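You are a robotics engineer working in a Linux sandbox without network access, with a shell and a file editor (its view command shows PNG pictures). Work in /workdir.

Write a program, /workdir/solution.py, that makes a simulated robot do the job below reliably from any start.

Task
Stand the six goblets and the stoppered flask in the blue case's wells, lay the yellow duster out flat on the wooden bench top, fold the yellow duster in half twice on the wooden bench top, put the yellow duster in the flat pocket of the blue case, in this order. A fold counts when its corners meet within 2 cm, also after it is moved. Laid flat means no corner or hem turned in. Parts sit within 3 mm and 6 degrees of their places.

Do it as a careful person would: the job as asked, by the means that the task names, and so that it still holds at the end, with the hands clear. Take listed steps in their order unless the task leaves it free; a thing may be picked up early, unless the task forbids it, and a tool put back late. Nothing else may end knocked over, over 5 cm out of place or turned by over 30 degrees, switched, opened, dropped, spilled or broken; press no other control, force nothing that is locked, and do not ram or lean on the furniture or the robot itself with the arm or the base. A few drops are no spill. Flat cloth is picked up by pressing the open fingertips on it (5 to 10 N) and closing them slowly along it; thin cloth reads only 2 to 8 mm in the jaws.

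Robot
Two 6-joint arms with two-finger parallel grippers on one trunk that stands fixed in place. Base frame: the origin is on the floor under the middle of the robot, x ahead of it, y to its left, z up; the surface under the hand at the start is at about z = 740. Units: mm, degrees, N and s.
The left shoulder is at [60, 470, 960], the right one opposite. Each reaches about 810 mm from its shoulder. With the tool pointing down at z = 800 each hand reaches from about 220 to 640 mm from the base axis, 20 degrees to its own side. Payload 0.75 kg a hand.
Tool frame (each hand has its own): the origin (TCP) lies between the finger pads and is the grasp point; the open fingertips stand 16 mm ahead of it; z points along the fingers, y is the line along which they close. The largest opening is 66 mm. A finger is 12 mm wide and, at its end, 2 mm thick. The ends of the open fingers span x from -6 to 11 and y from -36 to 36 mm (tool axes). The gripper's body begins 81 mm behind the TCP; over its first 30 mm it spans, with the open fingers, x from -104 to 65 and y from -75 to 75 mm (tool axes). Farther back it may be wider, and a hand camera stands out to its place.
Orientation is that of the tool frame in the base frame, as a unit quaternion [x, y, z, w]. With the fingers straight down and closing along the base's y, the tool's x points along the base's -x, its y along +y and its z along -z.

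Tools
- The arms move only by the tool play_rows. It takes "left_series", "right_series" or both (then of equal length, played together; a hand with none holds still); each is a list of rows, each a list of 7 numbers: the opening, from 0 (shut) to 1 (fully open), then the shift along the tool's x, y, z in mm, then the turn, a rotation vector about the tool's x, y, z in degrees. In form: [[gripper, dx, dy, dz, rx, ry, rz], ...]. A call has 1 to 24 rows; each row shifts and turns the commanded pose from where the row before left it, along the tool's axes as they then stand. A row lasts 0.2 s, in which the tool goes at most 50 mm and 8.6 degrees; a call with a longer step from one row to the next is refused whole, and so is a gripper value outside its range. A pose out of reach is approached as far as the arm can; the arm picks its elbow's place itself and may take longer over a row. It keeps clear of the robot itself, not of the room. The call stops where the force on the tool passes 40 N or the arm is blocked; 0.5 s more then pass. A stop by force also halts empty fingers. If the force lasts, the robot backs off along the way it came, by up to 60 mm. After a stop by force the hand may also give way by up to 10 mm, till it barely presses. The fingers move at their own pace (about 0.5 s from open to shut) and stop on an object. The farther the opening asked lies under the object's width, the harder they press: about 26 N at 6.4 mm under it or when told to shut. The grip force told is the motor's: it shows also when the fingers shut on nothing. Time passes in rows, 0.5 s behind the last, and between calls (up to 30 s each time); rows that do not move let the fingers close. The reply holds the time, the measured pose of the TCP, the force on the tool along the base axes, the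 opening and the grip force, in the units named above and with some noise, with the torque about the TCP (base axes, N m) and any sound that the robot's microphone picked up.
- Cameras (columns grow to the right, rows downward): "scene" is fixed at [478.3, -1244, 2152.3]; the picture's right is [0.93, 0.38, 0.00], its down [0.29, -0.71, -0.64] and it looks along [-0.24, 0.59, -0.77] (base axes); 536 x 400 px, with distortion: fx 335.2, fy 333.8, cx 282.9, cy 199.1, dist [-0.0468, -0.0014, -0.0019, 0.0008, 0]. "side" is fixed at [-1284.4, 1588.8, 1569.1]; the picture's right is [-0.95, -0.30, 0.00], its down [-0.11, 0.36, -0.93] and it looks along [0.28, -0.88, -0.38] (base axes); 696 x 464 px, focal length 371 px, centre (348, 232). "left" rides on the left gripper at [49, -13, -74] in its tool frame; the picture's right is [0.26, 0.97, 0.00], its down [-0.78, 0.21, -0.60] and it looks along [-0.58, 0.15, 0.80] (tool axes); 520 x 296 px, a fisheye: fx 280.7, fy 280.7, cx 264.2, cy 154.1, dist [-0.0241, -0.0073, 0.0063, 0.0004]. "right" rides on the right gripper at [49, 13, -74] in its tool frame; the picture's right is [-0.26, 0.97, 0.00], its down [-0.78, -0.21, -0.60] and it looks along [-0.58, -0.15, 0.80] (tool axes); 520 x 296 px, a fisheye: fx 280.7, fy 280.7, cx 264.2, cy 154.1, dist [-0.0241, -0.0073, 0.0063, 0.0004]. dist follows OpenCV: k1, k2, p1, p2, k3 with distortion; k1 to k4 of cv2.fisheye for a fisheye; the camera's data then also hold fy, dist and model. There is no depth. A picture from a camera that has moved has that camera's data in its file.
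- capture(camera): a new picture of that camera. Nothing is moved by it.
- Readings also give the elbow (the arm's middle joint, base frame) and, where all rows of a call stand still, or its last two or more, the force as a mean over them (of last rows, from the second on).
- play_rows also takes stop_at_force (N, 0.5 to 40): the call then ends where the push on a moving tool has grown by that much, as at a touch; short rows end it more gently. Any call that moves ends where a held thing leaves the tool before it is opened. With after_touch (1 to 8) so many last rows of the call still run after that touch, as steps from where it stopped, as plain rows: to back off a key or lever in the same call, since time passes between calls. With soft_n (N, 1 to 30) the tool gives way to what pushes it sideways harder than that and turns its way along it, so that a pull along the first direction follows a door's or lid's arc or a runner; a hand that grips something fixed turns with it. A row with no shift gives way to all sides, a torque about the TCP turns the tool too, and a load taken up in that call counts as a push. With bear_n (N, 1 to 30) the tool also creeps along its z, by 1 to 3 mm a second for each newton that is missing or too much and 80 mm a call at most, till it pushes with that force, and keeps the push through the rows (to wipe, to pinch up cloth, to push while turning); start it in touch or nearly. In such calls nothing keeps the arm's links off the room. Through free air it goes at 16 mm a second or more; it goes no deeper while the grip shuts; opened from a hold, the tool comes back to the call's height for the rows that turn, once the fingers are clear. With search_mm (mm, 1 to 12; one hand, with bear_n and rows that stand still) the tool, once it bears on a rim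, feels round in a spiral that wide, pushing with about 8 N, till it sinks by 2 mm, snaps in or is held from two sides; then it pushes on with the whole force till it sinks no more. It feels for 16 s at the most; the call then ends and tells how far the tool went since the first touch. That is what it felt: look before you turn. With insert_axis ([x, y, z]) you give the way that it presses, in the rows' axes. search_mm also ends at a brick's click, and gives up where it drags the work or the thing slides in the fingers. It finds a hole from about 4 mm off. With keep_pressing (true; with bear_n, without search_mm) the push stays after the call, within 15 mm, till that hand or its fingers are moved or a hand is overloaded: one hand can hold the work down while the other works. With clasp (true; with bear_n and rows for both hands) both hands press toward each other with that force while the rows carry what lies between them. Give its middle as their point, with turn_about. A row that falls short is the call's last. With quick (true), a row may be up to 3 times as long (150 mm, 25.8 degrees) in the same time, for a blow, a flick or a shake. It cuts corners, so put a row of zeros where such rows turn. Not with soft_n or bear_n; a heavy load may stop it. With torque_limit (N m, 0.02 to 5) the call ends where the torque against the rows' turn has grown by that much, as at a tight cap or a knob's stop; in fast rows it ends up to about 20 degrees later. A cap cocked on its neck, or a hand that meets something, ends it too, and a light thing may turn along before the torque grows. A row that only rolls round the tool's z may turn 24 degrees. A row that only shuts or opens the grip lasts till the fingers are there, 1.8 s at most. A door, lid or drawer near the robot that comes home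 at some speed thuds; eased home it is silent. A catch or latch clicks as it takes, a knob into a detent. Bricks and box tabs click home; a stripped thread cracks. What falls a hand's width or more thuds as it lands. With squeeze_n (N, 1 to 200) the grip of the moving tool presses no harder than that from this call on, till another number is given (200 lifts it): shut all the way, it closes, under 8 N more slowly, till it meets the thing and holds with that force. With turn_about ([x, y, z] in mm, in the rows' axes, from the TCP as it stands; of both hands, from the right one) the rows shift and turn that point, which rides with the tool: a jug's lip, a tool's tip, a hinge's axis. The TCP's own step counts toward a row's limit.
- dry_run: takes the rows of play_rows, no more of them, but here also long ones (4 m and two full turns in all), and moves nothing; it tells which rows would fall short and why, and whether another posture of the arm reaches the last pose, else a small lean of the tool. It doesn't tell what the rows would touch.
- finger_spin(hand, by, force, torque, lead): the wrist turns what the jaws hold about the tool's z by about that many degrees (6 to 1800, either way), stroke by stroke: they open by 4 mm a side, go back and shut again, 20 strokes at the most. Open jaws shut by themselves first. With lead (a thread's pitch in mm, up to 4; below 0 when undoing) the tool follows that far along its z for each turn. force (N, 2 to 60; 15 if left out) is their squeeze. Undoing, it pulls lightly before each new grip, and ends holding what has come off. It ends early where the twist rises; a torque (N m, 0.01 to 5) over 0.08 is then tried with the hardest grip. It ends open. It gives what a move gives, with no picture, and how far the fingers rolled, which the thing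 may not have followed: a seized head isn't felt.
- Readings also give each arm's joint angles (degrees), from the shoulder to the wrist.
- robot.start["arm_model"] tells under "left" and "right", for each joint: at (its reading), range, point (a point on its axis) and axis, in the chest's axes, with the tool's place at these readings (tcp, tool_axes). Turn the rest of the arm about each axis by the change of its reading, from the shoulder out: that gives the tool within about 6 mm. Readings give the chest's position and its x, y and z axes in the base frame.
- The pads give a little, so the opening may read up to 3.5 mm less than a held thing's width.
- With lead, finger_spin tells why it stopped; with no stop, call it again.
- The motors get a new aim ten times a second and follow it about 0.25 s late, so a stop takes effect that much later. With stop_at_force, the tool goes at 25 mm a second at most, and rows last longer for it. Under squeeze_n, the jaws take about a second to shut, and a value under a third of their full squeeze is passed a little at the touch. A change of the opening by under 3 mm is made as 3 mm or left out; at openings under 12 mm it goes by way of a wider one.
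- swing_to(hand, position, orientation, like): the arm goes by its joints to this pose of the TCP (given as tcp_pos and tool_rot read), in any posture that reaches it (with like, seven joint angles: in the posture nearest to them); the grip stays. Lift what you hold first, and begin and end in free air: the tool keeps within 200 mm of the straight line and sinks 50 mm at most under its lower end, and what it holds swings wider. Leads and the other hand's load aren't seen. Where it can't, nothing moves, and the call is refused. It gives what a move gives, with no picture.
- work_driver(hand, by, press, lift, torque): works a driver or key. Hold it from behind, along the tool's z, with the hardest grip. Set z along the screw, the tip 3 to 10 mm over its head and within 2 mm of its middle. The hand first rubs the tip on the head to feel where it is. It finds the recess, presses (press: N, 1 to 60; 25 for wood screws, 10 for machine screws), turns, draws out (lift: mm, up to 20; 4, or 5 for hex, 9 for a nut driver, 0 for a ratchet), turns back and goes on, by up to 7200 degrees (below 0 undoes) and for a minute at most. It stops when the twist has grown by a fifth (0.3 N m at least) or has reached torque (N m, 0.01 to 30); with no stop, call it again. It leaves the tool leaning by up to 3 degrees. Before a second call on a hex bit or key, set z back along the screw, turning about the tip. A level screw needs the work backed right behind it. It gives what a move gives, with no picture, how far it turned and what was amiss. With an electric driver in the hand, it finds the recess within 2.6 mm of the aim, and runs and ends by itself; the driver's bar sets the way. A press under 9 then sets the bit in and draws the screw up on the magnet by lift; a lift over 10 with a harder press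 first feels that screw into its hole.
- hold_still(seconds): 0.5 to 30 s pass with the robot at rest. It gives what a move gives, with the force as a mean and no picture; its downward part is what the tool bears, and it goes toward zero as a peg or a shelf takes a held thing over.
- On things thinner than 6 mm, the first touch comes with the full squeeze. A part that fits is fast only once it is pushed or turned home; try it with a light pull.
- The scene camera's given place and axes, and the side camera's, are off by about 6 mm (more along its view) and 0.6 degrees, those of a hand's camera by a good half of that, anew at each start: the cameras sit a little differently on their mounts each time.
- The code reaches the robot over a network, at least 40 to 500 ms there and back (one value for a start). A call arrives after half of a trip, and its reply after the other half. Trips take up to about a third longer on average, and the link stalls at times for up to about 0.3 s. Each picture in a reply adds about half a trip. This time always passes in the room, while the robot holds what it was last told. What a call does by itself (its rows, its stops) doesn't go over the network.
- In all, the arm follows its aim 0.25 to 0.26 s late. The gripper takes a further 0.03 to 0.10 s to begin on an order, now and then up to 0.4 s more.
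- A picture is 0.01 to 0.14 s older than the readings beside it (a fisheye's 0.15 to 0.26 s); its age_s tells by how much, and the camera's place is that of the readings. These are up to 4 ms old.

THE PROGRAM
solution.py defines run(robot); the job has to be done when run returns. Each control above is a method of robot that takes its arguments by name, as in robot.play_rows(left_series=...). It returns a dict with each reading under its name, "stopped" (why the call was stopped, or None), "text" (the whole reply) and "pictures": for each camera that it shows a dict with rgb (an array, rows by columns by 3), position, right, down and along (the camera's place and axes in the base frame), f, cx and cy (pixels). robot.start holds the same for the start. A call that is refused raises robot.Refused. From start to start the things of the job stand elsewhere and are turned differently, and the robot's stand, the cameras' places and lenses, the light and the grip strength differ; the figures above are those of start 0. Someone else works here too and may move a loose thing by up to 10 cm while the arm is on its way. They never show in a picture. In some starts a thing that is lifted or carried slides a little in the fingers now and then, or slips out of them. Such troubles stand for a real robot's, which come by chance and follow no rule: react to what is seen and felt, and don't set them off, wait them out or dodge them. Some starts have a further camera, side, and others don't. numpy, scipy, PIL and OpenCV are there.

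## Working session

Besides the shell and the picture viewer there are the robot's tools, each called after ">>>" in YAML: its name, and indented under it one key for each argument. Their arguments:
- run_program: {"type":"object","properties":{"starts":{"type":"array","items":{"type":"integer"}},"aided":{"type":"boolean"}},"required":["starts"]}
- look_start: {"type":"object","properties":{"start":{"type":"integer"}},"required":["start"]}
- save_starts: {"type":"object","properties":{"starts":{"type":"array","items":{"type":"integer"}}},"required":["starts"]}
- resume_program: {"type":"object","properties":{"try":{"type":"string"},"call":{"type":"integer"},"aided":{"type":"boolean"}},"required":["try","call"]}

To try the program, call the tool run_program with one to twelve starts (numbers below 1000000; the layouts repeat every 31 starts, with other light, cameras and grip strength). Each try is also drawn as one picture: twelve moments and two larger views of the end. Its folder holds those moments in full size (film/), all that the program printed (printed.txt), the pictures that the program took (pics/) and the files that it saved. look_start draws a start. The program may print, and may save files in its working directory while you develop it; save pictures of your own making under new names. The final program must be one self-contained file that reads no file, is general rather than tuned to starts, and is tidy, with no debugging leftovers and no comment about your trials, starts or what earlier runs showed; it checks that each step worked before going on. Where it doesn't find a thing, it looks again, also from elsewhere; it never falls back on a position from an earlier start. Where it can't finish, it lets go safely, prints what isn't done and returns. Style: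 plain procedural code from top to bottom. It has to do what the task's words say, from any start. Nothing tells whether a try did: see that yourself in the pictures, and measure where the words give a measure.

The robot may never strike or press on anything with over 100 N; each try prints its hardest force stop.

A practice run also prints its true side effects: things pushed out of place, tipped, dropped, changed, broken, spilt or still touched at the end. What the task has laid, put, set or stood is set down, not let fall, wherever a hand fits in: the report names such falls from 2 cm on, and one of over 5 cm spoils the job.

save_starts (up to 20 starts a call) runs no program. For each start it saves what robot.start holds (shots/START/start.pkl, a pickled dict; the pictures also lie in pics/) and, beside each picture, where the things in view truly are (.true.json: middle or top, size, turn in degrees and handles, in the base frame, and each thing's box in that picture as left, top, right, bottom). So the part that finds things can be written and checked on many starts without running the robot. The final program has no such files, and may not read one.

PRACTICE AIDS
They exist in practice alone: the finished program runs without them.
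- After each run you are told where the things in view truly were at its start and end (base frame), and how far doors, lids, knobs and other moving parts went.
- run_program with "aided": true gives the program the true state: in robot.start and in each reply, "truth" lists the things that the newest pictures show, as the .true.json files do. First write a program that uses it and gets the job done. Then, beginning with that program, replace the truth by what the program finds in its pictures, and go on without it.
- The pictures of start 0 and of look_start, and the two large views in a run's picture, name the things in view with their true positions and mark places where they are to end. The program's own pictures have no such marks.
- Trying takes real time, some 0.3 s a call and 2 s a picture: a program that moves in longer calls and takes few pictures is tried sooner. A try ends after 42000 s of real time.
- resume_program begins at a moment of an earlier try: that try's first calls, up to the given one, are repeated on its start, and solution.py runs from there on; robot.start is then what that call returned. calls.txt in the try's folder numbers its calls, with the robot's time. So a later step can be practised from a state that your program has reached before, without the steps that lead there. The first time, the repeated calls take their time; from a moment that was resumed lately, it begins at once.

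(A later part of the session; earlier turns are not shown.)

```bash
cd /workdir && cat src/e_cloth.py | grep -v "#DEV"
```

```text
# ---------------------------------------------------------------- handling the duster

DUSTER = 278.0                   # length of its sides
PINCH_OPENING = 36.0
POCKET_MIDDLE = np.array([-60.5, 0.0, POCKET])       # in the case's frame
POCKET_SIZE = np.array([181.0, 192.0])


def tip_of(hand):
    return carry(tool(hand), FINGERTIP)


def nearest_yaw(hand, spot, pleat):
    """Of the two yaws that make a pleat along `pleat`, the one that twists the wrist less."""
    ahead = bearing(hand, spot)
    return ahead + wrapped(2 * (pleat - ahead)) / 2


def tool_at(tip, yaw, tilt, roll=0.0):
    R = aimed(yaw, tilt) @ turn(2, roll)
    return pose(np.asarray(tip) - R @ FINGERTIP, R)


def rolled(T, angle):
    return None if T is None else T @ pose((0, 0, 0), turn(2, angle))


def stance(T):
    """A pose as the fingertips' place, its yaw, its tilt and its roll."""
    tilt = np.degrees(np.arccos(np.clip(-T[2, 2], -1, 1)))
    yaw = heading(T[:, 2]) if tilt > 20 else heading(T[:, 1]) - 90
    return np.r_[carry(T, FINGERTIP), wrapped(yaw), tilt, heading(aimed(yaw, tilt).T @ T[:3, 0])]


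def wheel(A, B):
    """Poses from A to B with the fingertips going straight, while yaw, tilt and roll each change evenly."""
    return [tool_at(s[:3], *s[3:]) for s in np.linspace(stance(A), stance(B), 25)[1:]]


def tips_at(hand, spot, height, yaw, tilt=0.0):
    """The pose with the fingertips `height` over a spot of the bench, tilted as far as the reach needs."""
    for t in np.arange(tilt, 91, 2.0):
        T = tool_at((spot[0], spot[1], BENCH + height), yaw, t)
        if reachable(hand, T) and reachable(hand, shifted(T, 8 * toward(bearing(hand, spot)))):
            return T
    return None


def leaning(hand, spot, height, yaw):
    """As tips_at, but leaning away from the shoulder whatever the yaw."""
    ahead = bearing(hand, spot)
    for lean in np.arange(0, 91, 2.0):
        T = tool_at((spot[0], spot[1], BENCH + height), ahead, lean, ahead - yaw)
        if reachable(hand, T) and reachable(hand, shifted(T, 8 * toward(ahead))):
            return T
    return None


def held_at(hand, spot, height, yaw, tilt=34.0):
    """The pose for holding cloth over a spot: at `height`, or as much higher as the case needs.

    The right hand is tilted by at least `tilt`, which keeps its bracket from the left hand."""
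    ahead = bearing(hand, spot)
    if hand == "right":
        slack = np.interp(length(np.asarray(spot) - shoulder(hand)[:2]), (660, 750), (28, 3)) * np.interp(height, (420, 600), (1, 0))
        yaw = np.clip(yaw, ahead - slack, ahead + slack)
    for more in range(0, 150, 5):
        T = tips_at(hand, spot, height + more, yaw, tilt) if hand == "right" else leaning(hand, spot, height + more, yaw)
        if T is not None and clearance(hand, T, 0) > 9:
            return T
    return None


def board_side():
    """How far to the left the board reaches."""
    return float(carry(WORLD["board"], [[-165, 107, 0], [165, 107, 0]])[:, 1].max())


def holds_cloth(hand):
    return ARM[hand]["grip"] == 0 and ARM[hand]["width"] > 0.7


def lead(tracks, speed=20.0, **options):
    """Lead the hands through their lists of poses in one smooth move, and check that they keep their hold."""
    paths, poses = {hand: [] for hand in tracks}, {hand: tool(hand) for hand in tracks}
    holders = [hand for hand in ARM if holds_cloth(hand)]
    for goals in zip(*tracks.values()):
        goals = dict(zip(tracks, goals))
        if any(T is None or true_joints(hand, T, USUAL) is None for hand, T in goals.items()):
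            raise Trouble("the duster is out of reach")
        n = max(len(line(poses[hand], T, speed)) for hand, T in goals.items())
        for hand, T in goals.items():
            q = paths[hand][-1] if paths[hand] else ARM[hand]["q"]
            paths[hand] += (joint_path(hand, line(poses[hand], T, n=n), q)
                            or list(np.linspace(q, true_joints(hand, T, q), n + 1)[1:]))
        poses = goals
    why = follow(paths, **options)
    if holders and (why or not all(map(holds_cloth, holders))):
        raise Trouble(why or "the duster slipped out")


def pocket_places(points):
    """Places as they lie from the pocket's middle, along the case's axes."""
    return (points - carry(WORLD["case"], POCKET_MIDDLE)[:2]) @ WORLD["case"][:2, :2]


def pinch_pose(hand, spot, yaw, tilt=0.0):
    """The pose for a pinch, on the bench or in the pocket, if the arm reaches it and keeps clear there."""
    packed = np.all(np.abs(pocket_places(spot)) < POCKET_SIZE / 2)
    T = tips_at(hand, spot, POCKET + 8 - BENCH if packed else 4, yaw, tilt)
    if T is None or T[2, 2] > -0.7 or clearance(hand, shifted(T, (4 if packed else -4) * UP), PINCH_OPENING) < 7:
        return None
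    return T


def downward(T, force):
    return dict(bear_n=force, insert_axis=(T[:3, :3].T @ -UP).tolist())


def press_on(hand, T):
    """Set the open fingertips on the cloth and keep them pressing there."""
    far = length(tool(hand)[:2, 3] - T[:2, 3]) > 60
    if (far and go(hand, raised(hand, T, np.clip(tool(hand)[2, 3] - T[2, 3], 60, 170)), grip=PINCH_OPENING)
            or go(hand, raised(hand, T, 40), grip=PINCH_OPENING) or move(hand, T, speed=14)):
        raise Trouble("the way to the duster is not free")
    play({hand: still_rows(hand, 6)}, keep_pressing=True, **downward(T, 6))


def gather(hand, T):
    """Close the pressing fingertips along the cloth and lift a little. Tells whether they hold it."""
    for _ in range(3):
        widths = np.r_[np.arange(ARM[hand]["width"] - 4, 0, -4), 0, 0, 0]
        if not play({hand: [[w / FULL, 0.05 * (-1) ** k, 0, 0, 0, 0, 0] for k, w in enumerate(widths)]}, **downward(T, 6)):
            break
    ARM[hand]["grip"] = 0.0
    move(hand, raised(hand, T, 14), speed=12)
    anchor(hand)
    return holds_cloth(hand)


def pinch(hand, T):
    press_on(hand, T)
    return gather(hand, T)


def let_go(hands, rise=70.0):
    for hand in hands:
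        ARM[hand]["grip"] = 30.0
    play({hand: still_rows(hand, 2) for hand in hands})
    lead({hand: [raised(hand, tool(hand), rise)] for hand in hands}, speed=18)


def drag(spot, shift, swivel=0.0, opening=56.0, across=False, back=0.0):
    """Press the left fingertips on the cloth and draw it along the bench, turning it by `swivel`, and then `back` from the robot."""
    yaw = nearest_yaw("left", spot, (90 if across else heading(shift)) - swivel / 2)
    T, end = pinch_pose("left", spot, yaw), pinch_pose("left", spot + shift, yaw + swivel)
    if T is None or end is None:
        return False
    if go("left", raised("left", T, 45), grip=opening) or move("left", T, speed=14):
        raise Trouble("the way to the duster is not free")
    press = downward(T, 3)
    trace("left", [T] * 5 + line(T, end, n=int(min(max(length(shift) / 10, abs(swivel) / 4) + 1, 17))), rest=1, **press)
    miss = gap(end, tool("left")) * (1, 1, 0, 0, 0, 1)
    if length(miss[:2]) > 5:
        trace("left", line(tool("left"), nudged(tool("left"), 0.7 * miss), n=3), rest=1, **press)
    if back:
        trace("left", line(tool("left"), shifted(tool("left"), (back, 0, 0)), n=int(back / 10) + 1), rest=1, **press)
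    move("left", raised("left", tool("left"), 45), speed=16)
    anchor("left")
    return True


def slide(shape, shift, swivel):
    """Shift and turn the flat duster, pulling it where it follows by itself."""
    middle, way = shape["middle"], unit(shift)
    aside = np.clip(107 ** 2 * np.radians(swivel) / max(length(shift), 1), -85, 85) * np.array([way[1], -way[0]])
    for ahead, share in product((135, 110, 85, 65, 45, 25, 0), (1, 0.6, 0.2)):
        arm = ahead * way + share * aside
        moved = shift + turn(2, swivel)[:2, :2] @ arm - arm
        if (depth_in(shape, middle + arm) > 36 and min(0, moved[0]) + (middle + arm)[0] > BENCH_EDGE + 25
                and drag(middle + arm, moved, swivel)):
            return


def stretch():
    """Draw the left hand outward till the cloth between the hands is taut; returns the span."""
    for _ in range(3):
        before = tip_of("left")
        outward = unit((before - tip_of("right")) * [1, 1, 0])
        play({"left": still_rows("left", 16)}, bear_n=2, insert_axis=(tool("left")[:3, :3].T @ outward).tolist())
        if length(tip_of("left") - before) < 25:
            break
    span = length(tip_of("left") - tip_of("right"))
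    lead({"left": [shifted(tool("left"), -12 * outward)]})
    anchor("left")
    return span


def clamp(hand):
    ARM[hand]["grip"] = 0.0
    play({hand: [[width / FULL, 0, 0, 0, 0, 0, 0] for width in (54, 42, 30, 18, 6, 0, 0) if width < ARM[hand]["width"]]})
    return holds_cloth(hand)


def free_middle():
    """The middle of the free part of the bench."""
    return np.array([420.0, board_side() + 225])


def point_down(hand):
    """Bring a hand, however its wrist is turned, to its own side of the free bench with the fingers slanting down."""
    spot = (320, board_side() + 30) if hand == "right" else (350, board_side() + 330)
    goal = held_at(hand, spot, 400, -90 * SIDE[hand])
    for _ in range(3):
        anchor(hand)
        if not follow({hand: joint_path(hand, wheel(tool(hand), goal)) or joint_line(hand, true_joints(hand, goal, USUAL))}):
            return


def withdraw(hand):
    """Open a hand wherever it is, and take it up and aside."""
    set_grip(hand, 40 if tip_of(hand)[2] < RIM + 30 else FULL)
    if tool(hand)[2, 2] > 0:
        point_down(hand)
    elif tip_of(hand)[2] < 950:
        go(hand, raised(hand, tool(hand), 960 - tip_of(hand)[2]))
    park(hand)


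def put_duster_down():
    """Whichever hand holds the duster lowers it onto the bench; both hands go clear."""
    holder = next((hand for hand in ARM if holds_cloth(hand)), "left")
    withdraw(OTHER[holder])
    x, y, z = tip_of(holder)
    if holds_cloth(holder) and (z > BENCH + 45 or y < board_side() or x < BENCH_EDGE + 30):
        if z < BENCH + 330:
            go(holder, raised(holder, tool(holder), BENCH + 330 - z))
        point_down(holder)
        stations = ((360, 250, 360), (420, 240, 200), (520, 220, 40)) if holder == "left" else ((290, 100, 360), (320, 90, 180), (370, 60, 50))
        for x, y, height in stations:
            go(holder, held_at(holder, (x, board_side() + y), height, -75 * SIDE[holder]))
    withdraw(holder)
```

```bash
cd /workdir && cat src/f_flat.py | grep -v "#DEV"
```

```text
# ---------------------------------------------------------------- laying the duster out

# Where the hanging duster's lowest corner is to be for each hand to reach it from below.
CORNER_PLACE = {"left": np.array([380.0, -15.0, 1095.0]), "right": np.array([380.0, 80.0, 1110.0])}
FULL_DROP = 275.0                # of the lowest corner under the hand, at least, when that holds the opposite one
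INSET = np.array([64.0, 32.0])   # of a pinch along and from a hem: nearer to the corner, its crease would curl that

# How far the hands are ahead of the lower hem, and how high, while hanging cloth comes to lie on the bench.
LAYING = np.array([(0, 258), (37, 226), (86, 188), (158, 122), (218, 58), (242, 30), (290, 22)])


def take_heap(shape, attempt):
    """Pinch the cloth well inside the place that stands out farthest; after a miss, nearer to its middle."""
    for count in range(4):
        way = shape["outline"][np.argmax(np.linalg.norm(shape["outline"] - shape["middle"], axis=1))] - shape["middle"]
        best = shape["middle"] + max(length(way) - 80 - 20 * count, 0) * unit(way)
        spots = map_points(np.argwhere(shape["patch"])[::53])
        spots = spots[np.argsort([length(spot - best) + 4 * max(26 - depth_in(shape, spot), 0) for spot in spots])]
        poses = (pinch_pose("left", spot, nearest_yaw("left", spot, heading(way) + twist + 45 * attempt + 70 * count))
                 for spot, twist in product(spots[spots[:, 0] > BENCH_EDGE + 22], (0, 45, 90)))
        T = next((T for T in poses if T is not None), None)
        if T is None:
            raise Trouble("the duster lies out of reach")
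        if pinch("left", T):
            return
        let_go(["left"])
        shape = find_duster()
    raise Trouble("the pinches missed")


def open_square(shape, crease):
    """Undo the second fold, which runs along `crease`: lift the upper half, and draw the strip out on the bench."""
    for _ in range(3):
        yaw = nearest_yaw("left", free_middle(), crease)
        T = pinch_pose("left", shape["middle"], yaw)
        if T is None or shape["area"] > 0.31 * DUSTER ** 2 or sides_of(frame_of(shape)).max() > 0.7 * DUSTER:
            break
        if pinch("left", T):
            lead({"left": [raised("left", T, 250)]})
            lead({"left": [leaning("left", free_middle() + (ahead - 130) * toward(crease + 90)[:2], height, yaw)
                           for ahead, height in [(0, 270), *(0.85 * LAYING)]]})
        let_go(["left"])
        shape = find_duster()
    return shape


def take_upper_layer(strip):
    """Pinch the once folded duster on its middle line, where the lower layer lies flat and so stays behind."""
    frame = frame_of(strip)
    along = unit(max(frame[1] - frame[0], frame[2] - frame[1], key=length))
    spots = [strip["middle"] + side * off * along for off in (70, 50, 30, 0) for side in (1, -1)]
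    poses = (pinch_pose("left", spot, nearest_yaw("left", spot, heading(along) + 90)) for spot in spots if depth_in(strip, spot) > 55)
    T = next((T for T in poses if T is not None), None)
    return T is not None and pinch("left", T)


def take_duster(shape, attempt):
    """Get the duster to hang open from the left hand, undoing the folds that it has been given."""
    folds, WORLD["folds"] = WORLD["folds"], []
    if len(folds) > 1:
        shape = open_square(shape, folds[1])
    if not (folds and take_upper_layer(shape)):
        take_heap(shape, attempt)


def swing_paths(hand, T, q):
    """Paths that bring this hand from T, under the other one, to its side with the cloth between them; or None."""
    other, apart = OTHER[hand], tip_of(OTHER[hand]) - carry(T, FINGERTIP)
    span, y = length(apart) - 20, board_side() + 30
    lower = wheel(T, held_at(hand, (320, y) if hand == "right" else (350, y + span), 400, -90 * SIDE[hand]))
    yaws = (-50, np.interp(span, (200, 300), (0, -90))) if other == "left" else (60, 90)
    roll, upper = stance(tool(other))[5] if other == "right" else 0, []
    for P, k in zip(lower, np.linspace(0, 1, len(lower) + 1)[1:]):
        tip = carry(P, FINGERTIP) + span * unit((1 - k) * unit(apart) + k * SIDE[other] * np.array([0.1, 1, 0]))
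        held = held_at(other, tip[:2], min(tip[2], tip_of(other)[2]) - BENCH, np.interp(k, (0, 1), yaws))
        upper.append(rolled(held, (1 - k) * roll))
    paths = {hand: joint_path(hand, lower, q), other: None if any(P is None for P in upper) else joint_path(other, upper)}
    return None if None in paths.values() else paths


def facing(hand, hold, normal, asides, tilts):
    """Poses that come at a place of hanging cloth from below with a finger on each face, and how awkward each is."""
    for aside, tilt in product(asides, tilts):
        yaw = bearing(hand, hold) - SIDE[hand] * aside
        x, y, z = aimed(yaw, tilt).T @ normal
        for roll in {wrapped(2 * heading((y, -x))) / 2 + flip for flip in (0, 180, -180)}:
            if abs(roll) < 125:
                yield 40 * abs(z) - tilt / 2 + abs(roll) / 4 + abs(aside - 50) / 5, tool_at(hold, yaw, tilt, roll)


def corner_grips(hand, tip, hems):
    hold = tip + 28 * unit(unit(hems[0] + hems[1]) + 0.7 * UP)
    return [(cost, T, FULL) for cost, T in facing(hand, hold, unit(np.cross(*hems)), (40, 50, 60), range(150, 99, -10))]


def leeway(T, opening, sheet):
    """By how much fingers that come to T miss the cloth, with the part at their tips between them and the rest outside."""
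    x, y, z = np.moveaxis(carry(inverse(T), sheet.reshape(-1, 3)).reshape(sheet.shape) - FINGERTIP, -1, 0)
    own = np.abs(HEM - HEM[(x * x + y * y / 4 + z * z).min(0).argmin()]) < 45
    beside = np.maximum(np.maximum(0.44 * z - 6 - x, x - 6 + 0.25 * z), z)
    room = np.where(own, opening / 2 - np.abs(y), np.abs(y) - opening / 2 - np.clip(2 - 0.38 * z, 2, 27))
    return min(np.maximum(room, beside).min(), 18 - np.hypot(x, z + 10)[:, own].min(), 14)


def hem_grips(hand, tip, outlines, top):
    """Grips on one hem of the hanging duster, a hand's width from its lowest corner."""
    fits, grips = fit_cone(outlines, tip, top), []
    sheets = fits[:, None] + np.arange(0, 61, 12)[:, None, None] * unit(top - fits)[:, None]
    for k in np.flatnonzero((np.abs(HEM) > 65) & (np.abs(HEM) < 115)):
        hem, up = fits[0], unit(top - fits[0, k])
        normal, seen = unit(np.cross(hem[k + 1] - hem[k - 1], up)), min(backing(hem[k], outlines, tip), 3)
        for aside in (-6, 0, 6) if seen > 1 else ():
            poses = facing(hand, hem[k] + 27 * up + aside * normal, normal, (25, 40, 55, 70), range(160, 109, -10))
            for (cost, T), opening in product(poses, (36, 52)):
                room = np.mean([leeway(T, opening, sheet) for sheet in sheets])
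                if room > 2:
                    grips.append((cost / 8 - room - 3 * seen + abs(abs(HEM[k]) - 95) / 8, T, opening))
    return grips


def clamp_plan(hand, grips):
    """For the best of these grips that the arm can make: its opening, the way there, and the swing after it."""
    for _, T, opening in sorted(grips, key=lambda grip: grip[0]):
        before = shifted(T, -100 * T[:3, 2])
        path = joint_path(hand, wheel(tool(hand), before) + line(before, T, 14))
        if path and min(q[4] for q in path) > 15 and clearance(hand, before, FULL) > 20:
            swing = swing_paths(hand, T, path[-1])
            if swing:
                return opening, path, swing
    return None


def take_lowest(hand, by_corner, by_hem=False):
    """With the duster hanging from the other hand, clamp its lowest corner or a hem beside it, and bring the hands level.

    Tells whether the clamp is on a hem."""
    other, place = OTHER[hand], CORNER_PLACE[hand]
    top = place + (325 if by_corner else 260) * UP
    lead({other: [raised(other, tool(other), max(BENCH + 380 - tip_of(other)[2], 0))]}, speed=28)
    for attempt in range(5):
        top[2], twist = min(top[2], 1440), (0, 30, -30)[attempt % 3]
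        poses = (held_at(other, top[:2], top[2] - BENCH - lower, -50 * SIDE[other] + twist) for lower in range(0, 120, 15))
        T = next((T for T in poses if T is not None), None)
        lead({other: [rolled(T, 2 * twist if other == "right" else 0)]}, speed=25, rest=8)
        corner = lowest_corner(hand, tip_of(other), place[2], FULL_DROP if by_corner and attempt < 3 else 60)
        if not corner:
            top[2] += 40 * (-1) ** attempt
            continue
        tip, hems, outlines = corner
        by_hem = by_hem and attempt < 3
        plan = clamp_plan(hand, hem_grips(hand, tip, outlines, tip_of(other)) if by_hem else corner_grips(hand, tip, hems))
        if not plan:
            top += np.clip(place - tip, -60, 60)
            continue
        opening, way, swing = plan
        set_grip(hand, opening)
        if not follow({hand: way}, rest=2) and clamp(hand):
            if follow(swing) or not all(map(holds_cloth, ARM)):
                raise Trouble("the hands could not be brought level")
            return by_hem
        set_grip(hand, opening)
        follow({hand: way[::-1]})
    raise Trouble("the hanging duster's lowest corner was missed")


def trailing_corner(shape):
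    """The right angle that fits the draped duster's near end: misfit, heading of its hem toward the right hand, and tip."""
    points = shape["outline"][~shape["doubtful"] & (shape["outline"][:, 0] > BENCH_EDGE + 6)]
    points, fits = points[np.linalg.norm(points - points[np.argmin(points @ toward(-15)[:2])], axis=1) < 110], []
    for angle in range(-93, -20, 3):
        local = points @ turn(2, angle)[:2, :2]
        fits.append(((local - local.min(0)).min(1).mean(), angle, turn(2, angle)[:2, :2] @ local.min(0)))
    return min(fits, key=lambda fit: fit[0])


def take_third_corner(span):
    """The duster hangs doubled between opposite corners: draw it onto the bench over the near edge, and move the left
    hand to the upper of the two corners that trail. Tells whether it holds there."""
    y = board_side() + 45
    stations = [(200, 300, 225, 300), (200, 150, 225, 150), (300, 135, 330, 125), (400, 60, 490, 45)]
    lead({"right": [held_at("right", (x, y), height, 85) for x, height, _, _ in stations],
          "left": [held_at("left", (far, y + np.sqrt((span - 12) ** 2 - (far - x) ** 2)), height, -90) for x, _, far, height in stations]}, speed=22)
    let_go(["left"], rise=110)
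    lead({"right": [held_at("right", (428, y - 30), 70, 85, 48)]})     # this takes up the hem's slack and makes room
    for inset in (INSET, INSET + 14):
        shape = shape_from(glance(box_round((BENCH_EDGE + 95, y + 165), 210), twist=45))
        if shape is None or shape["doubtful"].mean() > 0.9:
            return False
        misfit, angle, tip = trailing_corner(shape)
        spot = tip + turn(2, angle)[:2, :2] @ inset
        poses = (pinch_pose("left", spot, angle + off, tilt) for off, tilt in product((0, -7, 7, 14), (0, 8, 14, 20)))
        T = next((T for T in poses if T is not None and min(hands_apart("left", raised("left", T, up)) for up in range(0, 180, 34)) > 18), None)
        if misfit > 5 or T is None or depth_in(shape, spot) < 22 or spot[0] < BENCH_EDGE + 25:
            return False
        if pinch("left", T):
            return True
        let_go(["left"], rise=110)
    return False


def held_line(span, x, height, aside=0.0):
    """The poses of both hands `span` apart; the nearer they are, the more the right one leans out of the way."""
    y = board_side() + np.interp(x, (300, 550), (55, 42)) + aside
    return {"right": held_at("right", (x, y), height, 88, np.interp(span, (125, 165), (58, 34)) if span < 225 else 10),
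            "left": held_at("left", (x, y + span), height, -90)}


def sweep(stations, span, speed=20.0):
    """Lead the held hem through stations (x, height, and perhaps a shift to the left) in one smooth move."""
    lines = [held_line(span, *station) for station in stations]
    lead({hand: [poses[hand] for poses in lines] for hand in ARM}, speed)


def hang():
    """Lift the duster clear of the bench with both hands and draw it taut; returns the span."""
    span = max(length(tip_of("left") - tip_of("right")) - 15, 135)
    sweep([(340, 200), (340, 330)], span)
    return stretch()


def lay_flat():
    """Hang the duster by the two held corners and draw it down flat toward the robot."""
    span = length(tip_of("left") - tip_of("right"))
    start = next((x for x in range(540, 400, -4) if all(held_line(span, x, h)["right"] is not None for h in (300, 258))), 400)
    sweep([(start, 300)], span)
    play({hand: still_rows(hand, 4) for hand in ARM})
    sweep([(max(start - ahead, 225), height) for ahead, height in LAYING], span)
    let_go(list(ARM))


def spread(shape, attempt):
    """Hand over hand, get hold of two neighbouring corners, and lay the duster out by them.

    Held by a corner and by a hem beside the opposite one, it hangs doubled with a third corner standing out alone."""
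    take_duster(shape, attempt)
    take_lowest("right", False)
    by_hem, spans = True, []
    for _ in range(7):
        let_go(["left"], rise=40)
        park("left")
        if take_lowest("left", True, by_hem):
            if take_third_corner(stretch()) and 0.58 * DUSTER < hang() < 0.9 * DUSTER:
                lay_flat()
                return park("right")
            by_hem = False       # from this hold it would hang the same way again
        else:
            spans.append(length(tip_of("left") - tip_of("right")))
            if len(spans) > 1 and max(spans[-2:]) < 0.81 * DUSTER:
                raise Trouble("it keeps hanging doubled")
            let_go(["right"], rise=40)
            park("right")
            take_lowest("right", True)
            by_hem = True
    raise Trouble("no two neighbouring corners were found")


def sides_of(frame):
    return np.linalg.norm(np.roll(frame, -1, 0) - frame, axis=1)


def dents_of(shape, frame):
    """How far the outline stays short of each corner of its frame."""
    return np.array([np.linalg.norm(shape["outline"] - corner, axis=1).min() for corner in frame])


def lies_flat(shape, slack=0.0):
    """Whether the outline is a full square, with no corner or hem missing."""
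    frame = frame_of(shape)
    hollow = max(cv2.pointPolygonTest(frame.astype(np.float32), tuple(point), True) for point in shape["outline"][::4])
    return (shape["area"] > 0.955 * DUSTER ** 2 - 150 * slack and sides_of(frame).min() > DUSTER - 11 - slack / 2
            and max(dents_of(shape, frame).max(), hollow) < 7.5 + slack)


def full_square(shape):
    """The square of the duster's size that holds its outline and touches most of it: its middle and its axes."""
    points, fits = shape["outline"][::3], []
    for angle in range(90):
        axes = turn(2, angle)[:2, :2]
        local = points @ axes
        for middle in product(*zip(local.min(0) + DUSTER / 2, local.max(0) - DUSTER / 2)):
            inside = DUSTER / 2 - np.abs(local - middle).max(1)
            fits.append((np.exp(-(inside / 3) ** 2).sum() - np.sum(inside < -8), axes @ middle, axes))
    return max(fits, key=lambda fit: fit[0])[1:]


def tuck_of(shape, count):
    """The middle of the duster's full square, the way from there to the largest part that is tucked under, its depth,
    and how far from the middle it ends."""
    middle, axes = full_square(shape)
    rim = box_round((0, 0), DUSTER) @ axes.T
    lack = np.array([max(-depth_in(shape, middle + point), 0) for point in rim])
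    if lack.max() < 7:
        return middle, axes @ toward(90 * count + 45)[:2], 0, 0.68 * DUSTER
    part = (np.linalg.norm(rim - rim[lack.argmax()], axis=1) < 190) & (lack > 0.3 * lack.max())
    folds = shape["outline"][cdist(middle + rim[part], shape["outline"]).argmin(1)] - middle
    way = unit(lack[part] @ (rim[part] - folds))
    return middle, way, lack.max(), np.min((2 * folds - rim[part]) @ way)


def scrape(shape, way, end):
    """Let what is turned in hang over the bench's near edge, and draw it back so that the edge unfolds it."""
    middle, axes = full_square(shape)
    home = np.array([BENCH_EDGE + 12 + np.max((shape["outline"] - middle) @ way), board_side() + 250])
    for _ in range(4):
        swivel = np.clip(wrapped(180 - heading(way)), -60, 60)
        if abs(swivel) < 20 and middle[0] < home[0] + 45:
            break
        slide(shape, home + (abs(swivel) > 59) * np.array([60, 0]) - middle, swivel)
        shape = survey(box_round(home, 340))
        if shape is None:
            return
        before, (middle, axes) = heading(axes[:, 0]), full_square(shape)
        way = turn(2, swivel + wrapped(4 * (heading(axes[:, 0]) - before - swivel)) / 4)[:2, :2] @ way
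    reach, held = DUSTER / 2 * np.abs(way @ axes).sum(), max(end - 82, -100)
    out = reach - held - 28
    back = max(out - np.interp(reach, (0.55 * DUSTER, 0.7 * DUSTER), (30, 100)), 30)     # what then hangs cannot pull the rest down
    spot, edge = middle + held * way, np.array([BENCH_EDGE + 28, np.clip(middle[1], home[1] - 40, home[1] + 120)])
    if drag(spot, edge - spot, wrapped(180 - heading(way)), opening=44, back=back):
        drag(edge + (back + held + reach / 2, 0), np.array([out - back + 30, 0]))


def iron(shape):
    """Draw the duster along the bench, away from whatever is tucked under, till it lies flat or gets no better."""
    areas, pulls = [], []
    while shape is not None and shape["area"] > 0.62 * DUSTER ** 2 and not lies_flat(shape, min(0.4 * len(areas), 2)):
        areas.append(shape["area"])
        if len(areas) > 14 or len(areas) > 7 and max(areas[-7:]) < max(areas[:-7]) + 400:
            break
        middle, way, depth, end = tuck_of(shape, len(areas))
        if end > -35 and sum(way @ pulled > 0.75 and areas[-1] < area + 1000 for pulled, area in pulls) > 1:
            scrape(shape, way, end)
            pulls, middle = [], free_middle()
        else:
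            stroke = -np.clip(2.2 * depth + 25, 70, 165) * way
            low = (BENCH_EDGE - 10, board_side() + 15) - shape["outline"].min(0)
            high = (680, board_side() + 570) - shape["outline"].max(0)
            shift = np.clip(stroke, low, high)
            if shift @ unit(stroke) < min(0.7 * length(stroke), 70):       # too near the bench's edge or the board
                shift = np.clip(-1.2 * stroke, low, high)
            pulls.append((way, areas[-1]))
            slide(shape, shift, 0)
            middle = middle + shift
        shape = survey(box_round(middle, 340))
    return shape


def find_duster():
    """Map the duster wherever it lies on the bench."""
    for offset in ((30, 0), (220, 50), (30, 250), (30, -280)):
        shape = survey(box_round(free_middle() + offset, 380))
        if shape is not None:
            return shape
    raise Trouble("the duster was not found on the bench")
```

```bash
cd /workdir && cat src/f_fold.py | grep -v "#DEV"
```

```text
# ---------------------------------------------------------------- folding

# As LAYING, for cloth that hangs doubled.
HALF_LAYING = np.array([(0, 138), (24, 114), (60, 86), (104, 48), (130, 18), (144, 8)])
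GAIN = 5.0                       # the half that comes to lie on top reaches so much farther there
CREEP = {"left": 0.0, "right": 1.5}      # of the fingertips, forward, as they press


def resurvey(points, share):
    """Map the duster again; it has to cover about this share of its full size."""
    shape = survey(points)
    if shape is None or not 0.86 * share < shape["area"] / DUSTER ** 2 < 1.17 * share:
        raise Trouble("the duster does not lie as it should")
    return shape


def lengthwise(frame):
    """The heading of the frame's near and far sides."""
    return heading(frame[3] + frame[2] - frame[0] - frame[1])


def middle_pinch(hand, spot, inward):
    """A pinch just inside a side hem, with its pleat across that hem; None if out of reach."""
    poses = (pinch_pose(hand, spot + inset * inward, heading(inward) + off)
             for off, inset in product((0, -5, 5, -10, 10), (16 - 2 * SIDE[hand], 22, 30, 12)))
    return next((T for T in poses if T is not None), None)


def hems_beside(hand, inward):
    """How far the near and the far hem lie from a hand's fingertips, by its own camera; nan where it cannot tell."""
    view, reaches = snap(hand), []
    score, (r, g, _) = yellowness_on_bench(view), np.moveaxis(cv2.blur(view["image"], (3, 3)), -1, 0)
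    score[(r < 85) | (score < 1) & (r < 1.1 * g)] = np.nan       # neither cloth nor wood
    ahead, aside = np.meshgrid(np.arange(-6, 150, 3.0), np.arange(50, 190.0), indexing="ij")
    for side in (-1, 1):
        outward = toward(heading(inward) + 90 * side * SIDE[hand])
        grid = np.r_[tip_of(hand)[:2], BENCH + 1] + ahead[..., None] * np.r_[inward, 0] + aside[..., None] * outward
        seen = sample(score, project(view, grid), np.nan)
        edge = (seen[:, :-6] > 1) & (seen[:, 3:-3] < 1) & (seen[:, 6:] < 1) & (grid[:, :-6, 0] > BENCH_EDGE + 7)
        along, off = ahead[edge.any(1), 0], (aside[:, :-6] * edge).max(1)[edge.any(1)] + 0.5
        near = np.abs(off - np.percentile((aside * (seen > 1)).max(1), 90)) < 12
        if np.sum(near) < 8:
            reaches.append(np.nan)
            continue
        slope = np.polyfit(along[near], off[near], 1)[0] * min(np.ptp(along[near]) / 120, 1) ** 2
        reaches.append(np.median((off - slope * along)[near]))
    return np.array(reaches)


def aim_at_middle(hand, T, inward, size):
    """Look from just above the pinch T, and shift it till the cloth reaches equally far on both its sides."""
    go(hand, raised(hand, T, 150), grip=FULL)
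    go(hand, raised(hand, T, 85), rest=2)
    near, far = hems_beside(hand, inward)
    forward, tip = toward(heading(inward) + 90 * SIDE[hand])[:2], carry(T, FINGERTIP)[:2]
    halves = [half for half in (far - size / 2, size / 2 - near) if not np.isnan(half)]
    shift = np.mean(halves) + (tip_of(hand)[:2] - tip) @ forward - CREEP[hand] if halves else 0.0
    shift += ARM[hand].get("aim beyond", 0)
    poses = (pinch_pose(hand, tip + np.clip(shift, -16, 16) * forward + deeper * inward, stance(T)[3] + off)
             for off, deeper in product((0, -5, 5, -10), (0, 4, -4, 8)))
    return next((P for P in poses if P is not None), None)


def folding_place(yaw):
    """Where the flat duster's middle is to lie for the right hand to reach the middle of its right hem."""
    y = board_side() + 56
    for x in range(395, 295, -5):
        if pinch_pose("right", (x + 25, y), yaw) is not None:
            return np.array([x, y]) + 122 * toward(yaw)[:2]
    raise Trouble("the right hand cannot reach the bench beside the case")


def take_middles(shape):
    """Slide the flat duster to where both hands reach it, and pinch the middles of its side hems.

    Returns how far its far hem lies to the left of its near one."""
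    yaw = 86
    goal = folding_place(yaw)
    for _ in range(8):
        frame = frame_of(shape)
        frame = np.roll(frame, -int(np.argmin([abs(wrapped(heading(frame[k - 1] - frame[k]) - yaw)) for k in range(4)])), 0)
        whole = frame[[0, 3], 0].min() > BENCH_EDGE - 5
        size, ahead = sides_of(frame)[[0, 2]].mean() if whole else DUSTER - 3, unit(frame[1] + frame[2] - frame[0] - frame[3])
        leftward = unit(frame[2] - frame[1] + whole * (frame[3] - frame[0]))
        skew, poses = 0.6 * DUSTER * ahead @ leftward, {}
        for hand, corner in (("right", frame[1]), ("left", frame[2])):
            poses[hand] = middle_pinch(hand, corner - size / 2 * ahead, -SIDE[hand] * leftward)
        for hand in ("right", "left"):
            if all(T is not None for T in poses.values()):
                poses[hand] = aim_at_middle(hand, poses[hand], -SIDE[hand] * leftward, size)
        if all(T is not None for T in poses.values()):
            press_on("right", poses["right"])        # so that the other pinch does not shift the cloth under it
            if not (pinch("left", poses["left"]) and gather("right", poses["right"])):
                raise Trouble("a pinch missed")
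            return skew
        park("right")
        slide(shape, goal - frame.mean(0), yaw - lengthwise(frame))
        shape = resurvey(box_round(goal, 330), 0.95)
    raise Trouble("the flat duster could not be slid within both hands' reach")


def check_halves(skew, slack):
    """Lift the pinched duster like a tent and see whether its corners would meet; if not, set it down again.

    Returns how far to the left the upper half would come to lie."""
    start = {hand: tool(hand) for hand in ARM}
    forward = np.array([max(335 - min(tip_of(hand)[0] for hand in ARM), 0), 0, 0])
    lead({hand: [raised(hand, shifted(T, forward), height) for height in (20, 40)] for hand, T in start.items()}, speed=12, rest=3)
    leftward = unit((tip_of("left") - tip_of("right"))[:2])
    excess = {hand: np.diff(hems_beside(hand, -SIDE[hand] * leftward))[0] + GAIN for hand in ARM}
    skew += 0.55 * np.nan_to_num(excess["right"] - excess["left"])
    if any(np.hypot((more - 3) / 9.5, (skew - 1.5) / 11) > 1 + slack / 10 for more in excess.values()):
        for hand, more in excess.items():
            ARM[hand]["aim beyond"] = np.clip(ARM[hand].get("aim beyond", 0) + np.clip(np.nan_to_num(more - 3) / 4, -3, 3), -6, 6)
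        ahead = np.array([leftward[1], -leftward[0], 0])
        lead({hand: [shifted(T, forward + 4 * UP - 38 * ahead)] for hand, T in start.items()}, speed=12)
        middle = (tip_of("left") + tip_of("right"))[:2] / 2
        let_go(list(ARM))
        park("right")
        drag(middle + 85 * ahead[:2], 130 * ahead[:2], across=True)
        raise Trouble("its halves came out unequal")
    return skew


def first_fold(shape, slack):
    """Lift the duster by its middle line till both halves hang together, and lay them down."""
    skew = check_halves(take_middles(shape), slack)
    WORLD["folds"] = [90]
    lead({hand: [raised(hand, tool(hand), 110)] for hand in ARM}, speed=14)
    span, drift = length(tip_of("left") - tip_of("right")), np.clip(4 * skew, 0, 32)
    sweep([(436, 170, drift)], span - 5)
    span = stretch() - 10
    # Drawn down a little sideways, the upper half comes to lie that way on the lower one.
    sweep([(436 - ahead, height, drift * (1 - ahead / HALF_LAYING[-1, 0])) for ahead, height in HALF_LAYING], span, speed=14)
    let_go(list(ARM))
    park("right")
    strip = resurvey(box_round((360, board_side() + 180), 300), 0.5)
    frame = frame_of(strip)
    if max(*(sides_of(frame) - np.tile([DUSTER / 2 + 6, DUSTER + 11.5], 2)), *(dents_of(strip, frame)[1:3] - 13)) > slack:
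        raise Trouble("the corners do not meet after the first fold")
    return strip


def bench_end():
    """How far to the left the bench reaches: there the colour of its wood ends."""
    for y in (520, 620, 420) if "bench end" not in WORLD else ():
        go("left", overhead(box_round((420, y), 300), 90), grip=FULL, rest=2)
        view = snap("left")
        r, _, b = np.moveaxis(view["image"] + 8, -1, 0)
        warmth = np.where(ARM["left"]["fingers"] | grown(yellowness(view) > 0.6, 3), np.nan, np.log(r / b))
        warmth = sample(warmth.astype(np.float32), project(view, level_grid(280, 520, y - 150, y + 250, BENCH, 1.0)), np.nan)
        steps = np.ma.masked_invalid(cv2.blur(warmth[:, :-8] - warmth[:, 8:], (5, 1)))
        step = np.where(steps.count(0) > 60, np.ma.median(steps, 0).filled(0), 0)
        if step.max() > 0.1 and steps.count(0)[max(step.argmax() - 6, 0):step.argmax() + 7].min() > 60:
            WORLD["bench end"] = y - 146.0 + step.argmax()
            break
    if "bench end" not in WORLD:
        raise Trouble("the bench's left end was not found")
    return WORLD["bench end"]


def sloping(spot, height, lean, yaw=0.0):
    """The left hand's pose with its fingers leaning to the left (or right) and closing in that plane."""
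    R = turn(2, yaw) @ turn(0, lean) @ aimed(0)
    return pose(np.array([spot[0], spot[1], BENCH + height]) - R @ FINGERTIP, R)


def from_outside(spot, height, yaw=0.0):
    """The left hand's pose for reaching in over the bench's end, as level as the arm can hold it."""
    poses = [sloping(spot, height, -lean, yaw) for lean in range(56, 30, -4)]
    return next((T for T in poses if reachable("left", shifted(T, (0, 45, 0)))), poses[-1])


def felt_end():
    """Where the left fingertips meet the bench's end; the camera may see it some millimetres off."""
    if "felt end" not in WORLD:
        T = from_outside((390, bench_end() + 16), -14)
        go("left", shifted(T, (0, 20, 90)), grip=0)
        move("left", T, speed=20)
        play({"left": still_rows("left", 14)}, bear_n=2, insert_axis=(-T[1, :3]).tolist())
        WORLD["felt end"] = np.clip(tip_of("left")[1] - 1, bench_end() - 12, bench_end() + 12)
        trace("left", line(tool("left"), T) + line(T, shifted(T, (0, 20, 90))))
    return WORLD["felt end"]


def slide_to_end(shape, share, size, overhang):
    """Draw the folded duster, `size` long, along the bench till its left side sticks out over the bench's end."""
    for _ in range(8):
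        frame = frame_of(shape)
        along = toward(lengthwise(frame))[:2]
        if frame[:, 1].max() > bench_end():      # what droops looks shorter than it is
            frame[2:] += (size - (frame[2:].mean(0) - frame[:2].mean(0)) @ along) * along
        end = frame[2:].mean(0)
        shift, swivel = np.array([np.clip(end[0], 345, 395), bench_end() + overhang]) - end, 90 - lengthwise(frame)
        if -5 < shift[1] < 5 and abs(swivel) < 5 and abs(shift[0]) < 15:
            return frame
        if shift[1] > 150:
            shift = shift * min(1, 170 / length(shift), (shift[1] - 40) / shift[1])
        arm = -58 * along if shift[1] > 0 else -(size - 40) * along
        drag(end + arm, shift + turn(2, swivel)[:2, :2] @ arm - arm, swivel, across=True)
        shape = resurvey(frame + shift, share)
    raise Trouble("the folded duster could not be slid to the bench's end")


def clamp_end(shape, share, inset):
    """Slide the folded duster to the bench's end, and clamp what sticks out `inset` from its far corner.

    The lower finger comes up under the cloth, which may droop, and stays there while the jaws shut."""
    size = min(sides_of(frame_of(shape))[[1, 3]].mean(), DUSTER if share > 0.3 else DUSTER / 2 + 8)
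    end = felt_end()
    for overhang in (23, 18, 27, 21) if share > 0.3 else (28, 23, 26, 21):
        frame = slide_to_end(shape, share, size, overhang)
        outward = np.r_[unit(frame[2] - frame[1]), 0]
        yaw = heading(outward) - 90
        spot = frame[2] + inset * unit(frame[3] - frame[2])
        T = from_outside(spot + (end + 2 - spot[1]) * outward[:2], 1, yaw)
        widths, upper = np.linspace(FULL, 0, 8), T[:3, 1] * np.sign(T[2, 1])
        closing = [shifted(T, width / 2 * upper) for width in widths]
        low = shifted(closing[0], 1.5 * outward + (12 - FULL * upper[2]) * UP)
        before = shifted(low, 55 * outward + 12 * UP)
        go("left", shifted(before, 110 * UP), grip=FULL)
        trace("left", line(tool("left"), before) + line(before, low, 14) + line(low, closing[0], 12), rest=1)
        trace("left", closing, grips=widths, rest=3)
        if holds_cloth("left") and ARM["left"]["width"] < 2.5 + 1.4 / share:       # thicker cloth is bunched
            return frame, stance(T)[4]
        unclamp()
        drag(frame[:2].mean(0) + 40 * outward[:2], -60 * outward[:2], across=True)
        shape = resurvey(frame - 60 * outward[:2], share)
    raise Trouble("the clamp at the bench's end missed")


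def unclamp():
    set_grip("left", 16)
    T = tool("left")
    trace("left", line(T, shifted(T, -45 * T[:3, 2]), 9))
    lead({"left": [raised("left", tool("left"), 60)]})


def checked_square(square, slack):
    """Layers that do not lie on one another make a side of the twice folded duster too long or short, or notch a corner."""
    frame = frame_of(square)
    if max(*np.abs(sides_of(frame) - DUSTER / 2), *dents_of(square, frame)) > 10 + slack:
        raise Trouble("the corners do not meet after the second fold")
    return square


def second_fold(strip, slack):
    """Clamp one end of the strip and carry it over to the other end, corners onto corners."""
    frame, lean = clamp_end(strip, 0.5, 52)
    way, tip = unit(frame[1] + 3.5 * unit(frame[0] - frame[1]) - frame[2]), tip_of("left")[:2]
    beyond = 23.2 + 0.3 * (tip - frame[2]) @ way        # the drooping end is seen less surely than its usual length is known
    yaw, reach = heading(way) + 90, ((frame[1] - tip) @ way - beyond) / 2 - (felt_end() - bench_end())
    lead({"left": [sloping(tip + reach * (1 - np.cos(a)) * way, 4 + 4 * a / np.pi + 0.88 * reach * np.sin(a) ** 1.4,
                           (50 + lean) * a / np.pi - lean, yaw) for a in np.linspace(0, np.pi, 29)[1:]]}, speed=30, rest=1)
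    unclamp()
    WORLD["folds"] = [90, 0]
    square = resurvey(box_round(frame.mean(0) + 70 * way, 190), 0.25)
    return checked_square(square, slack)
```

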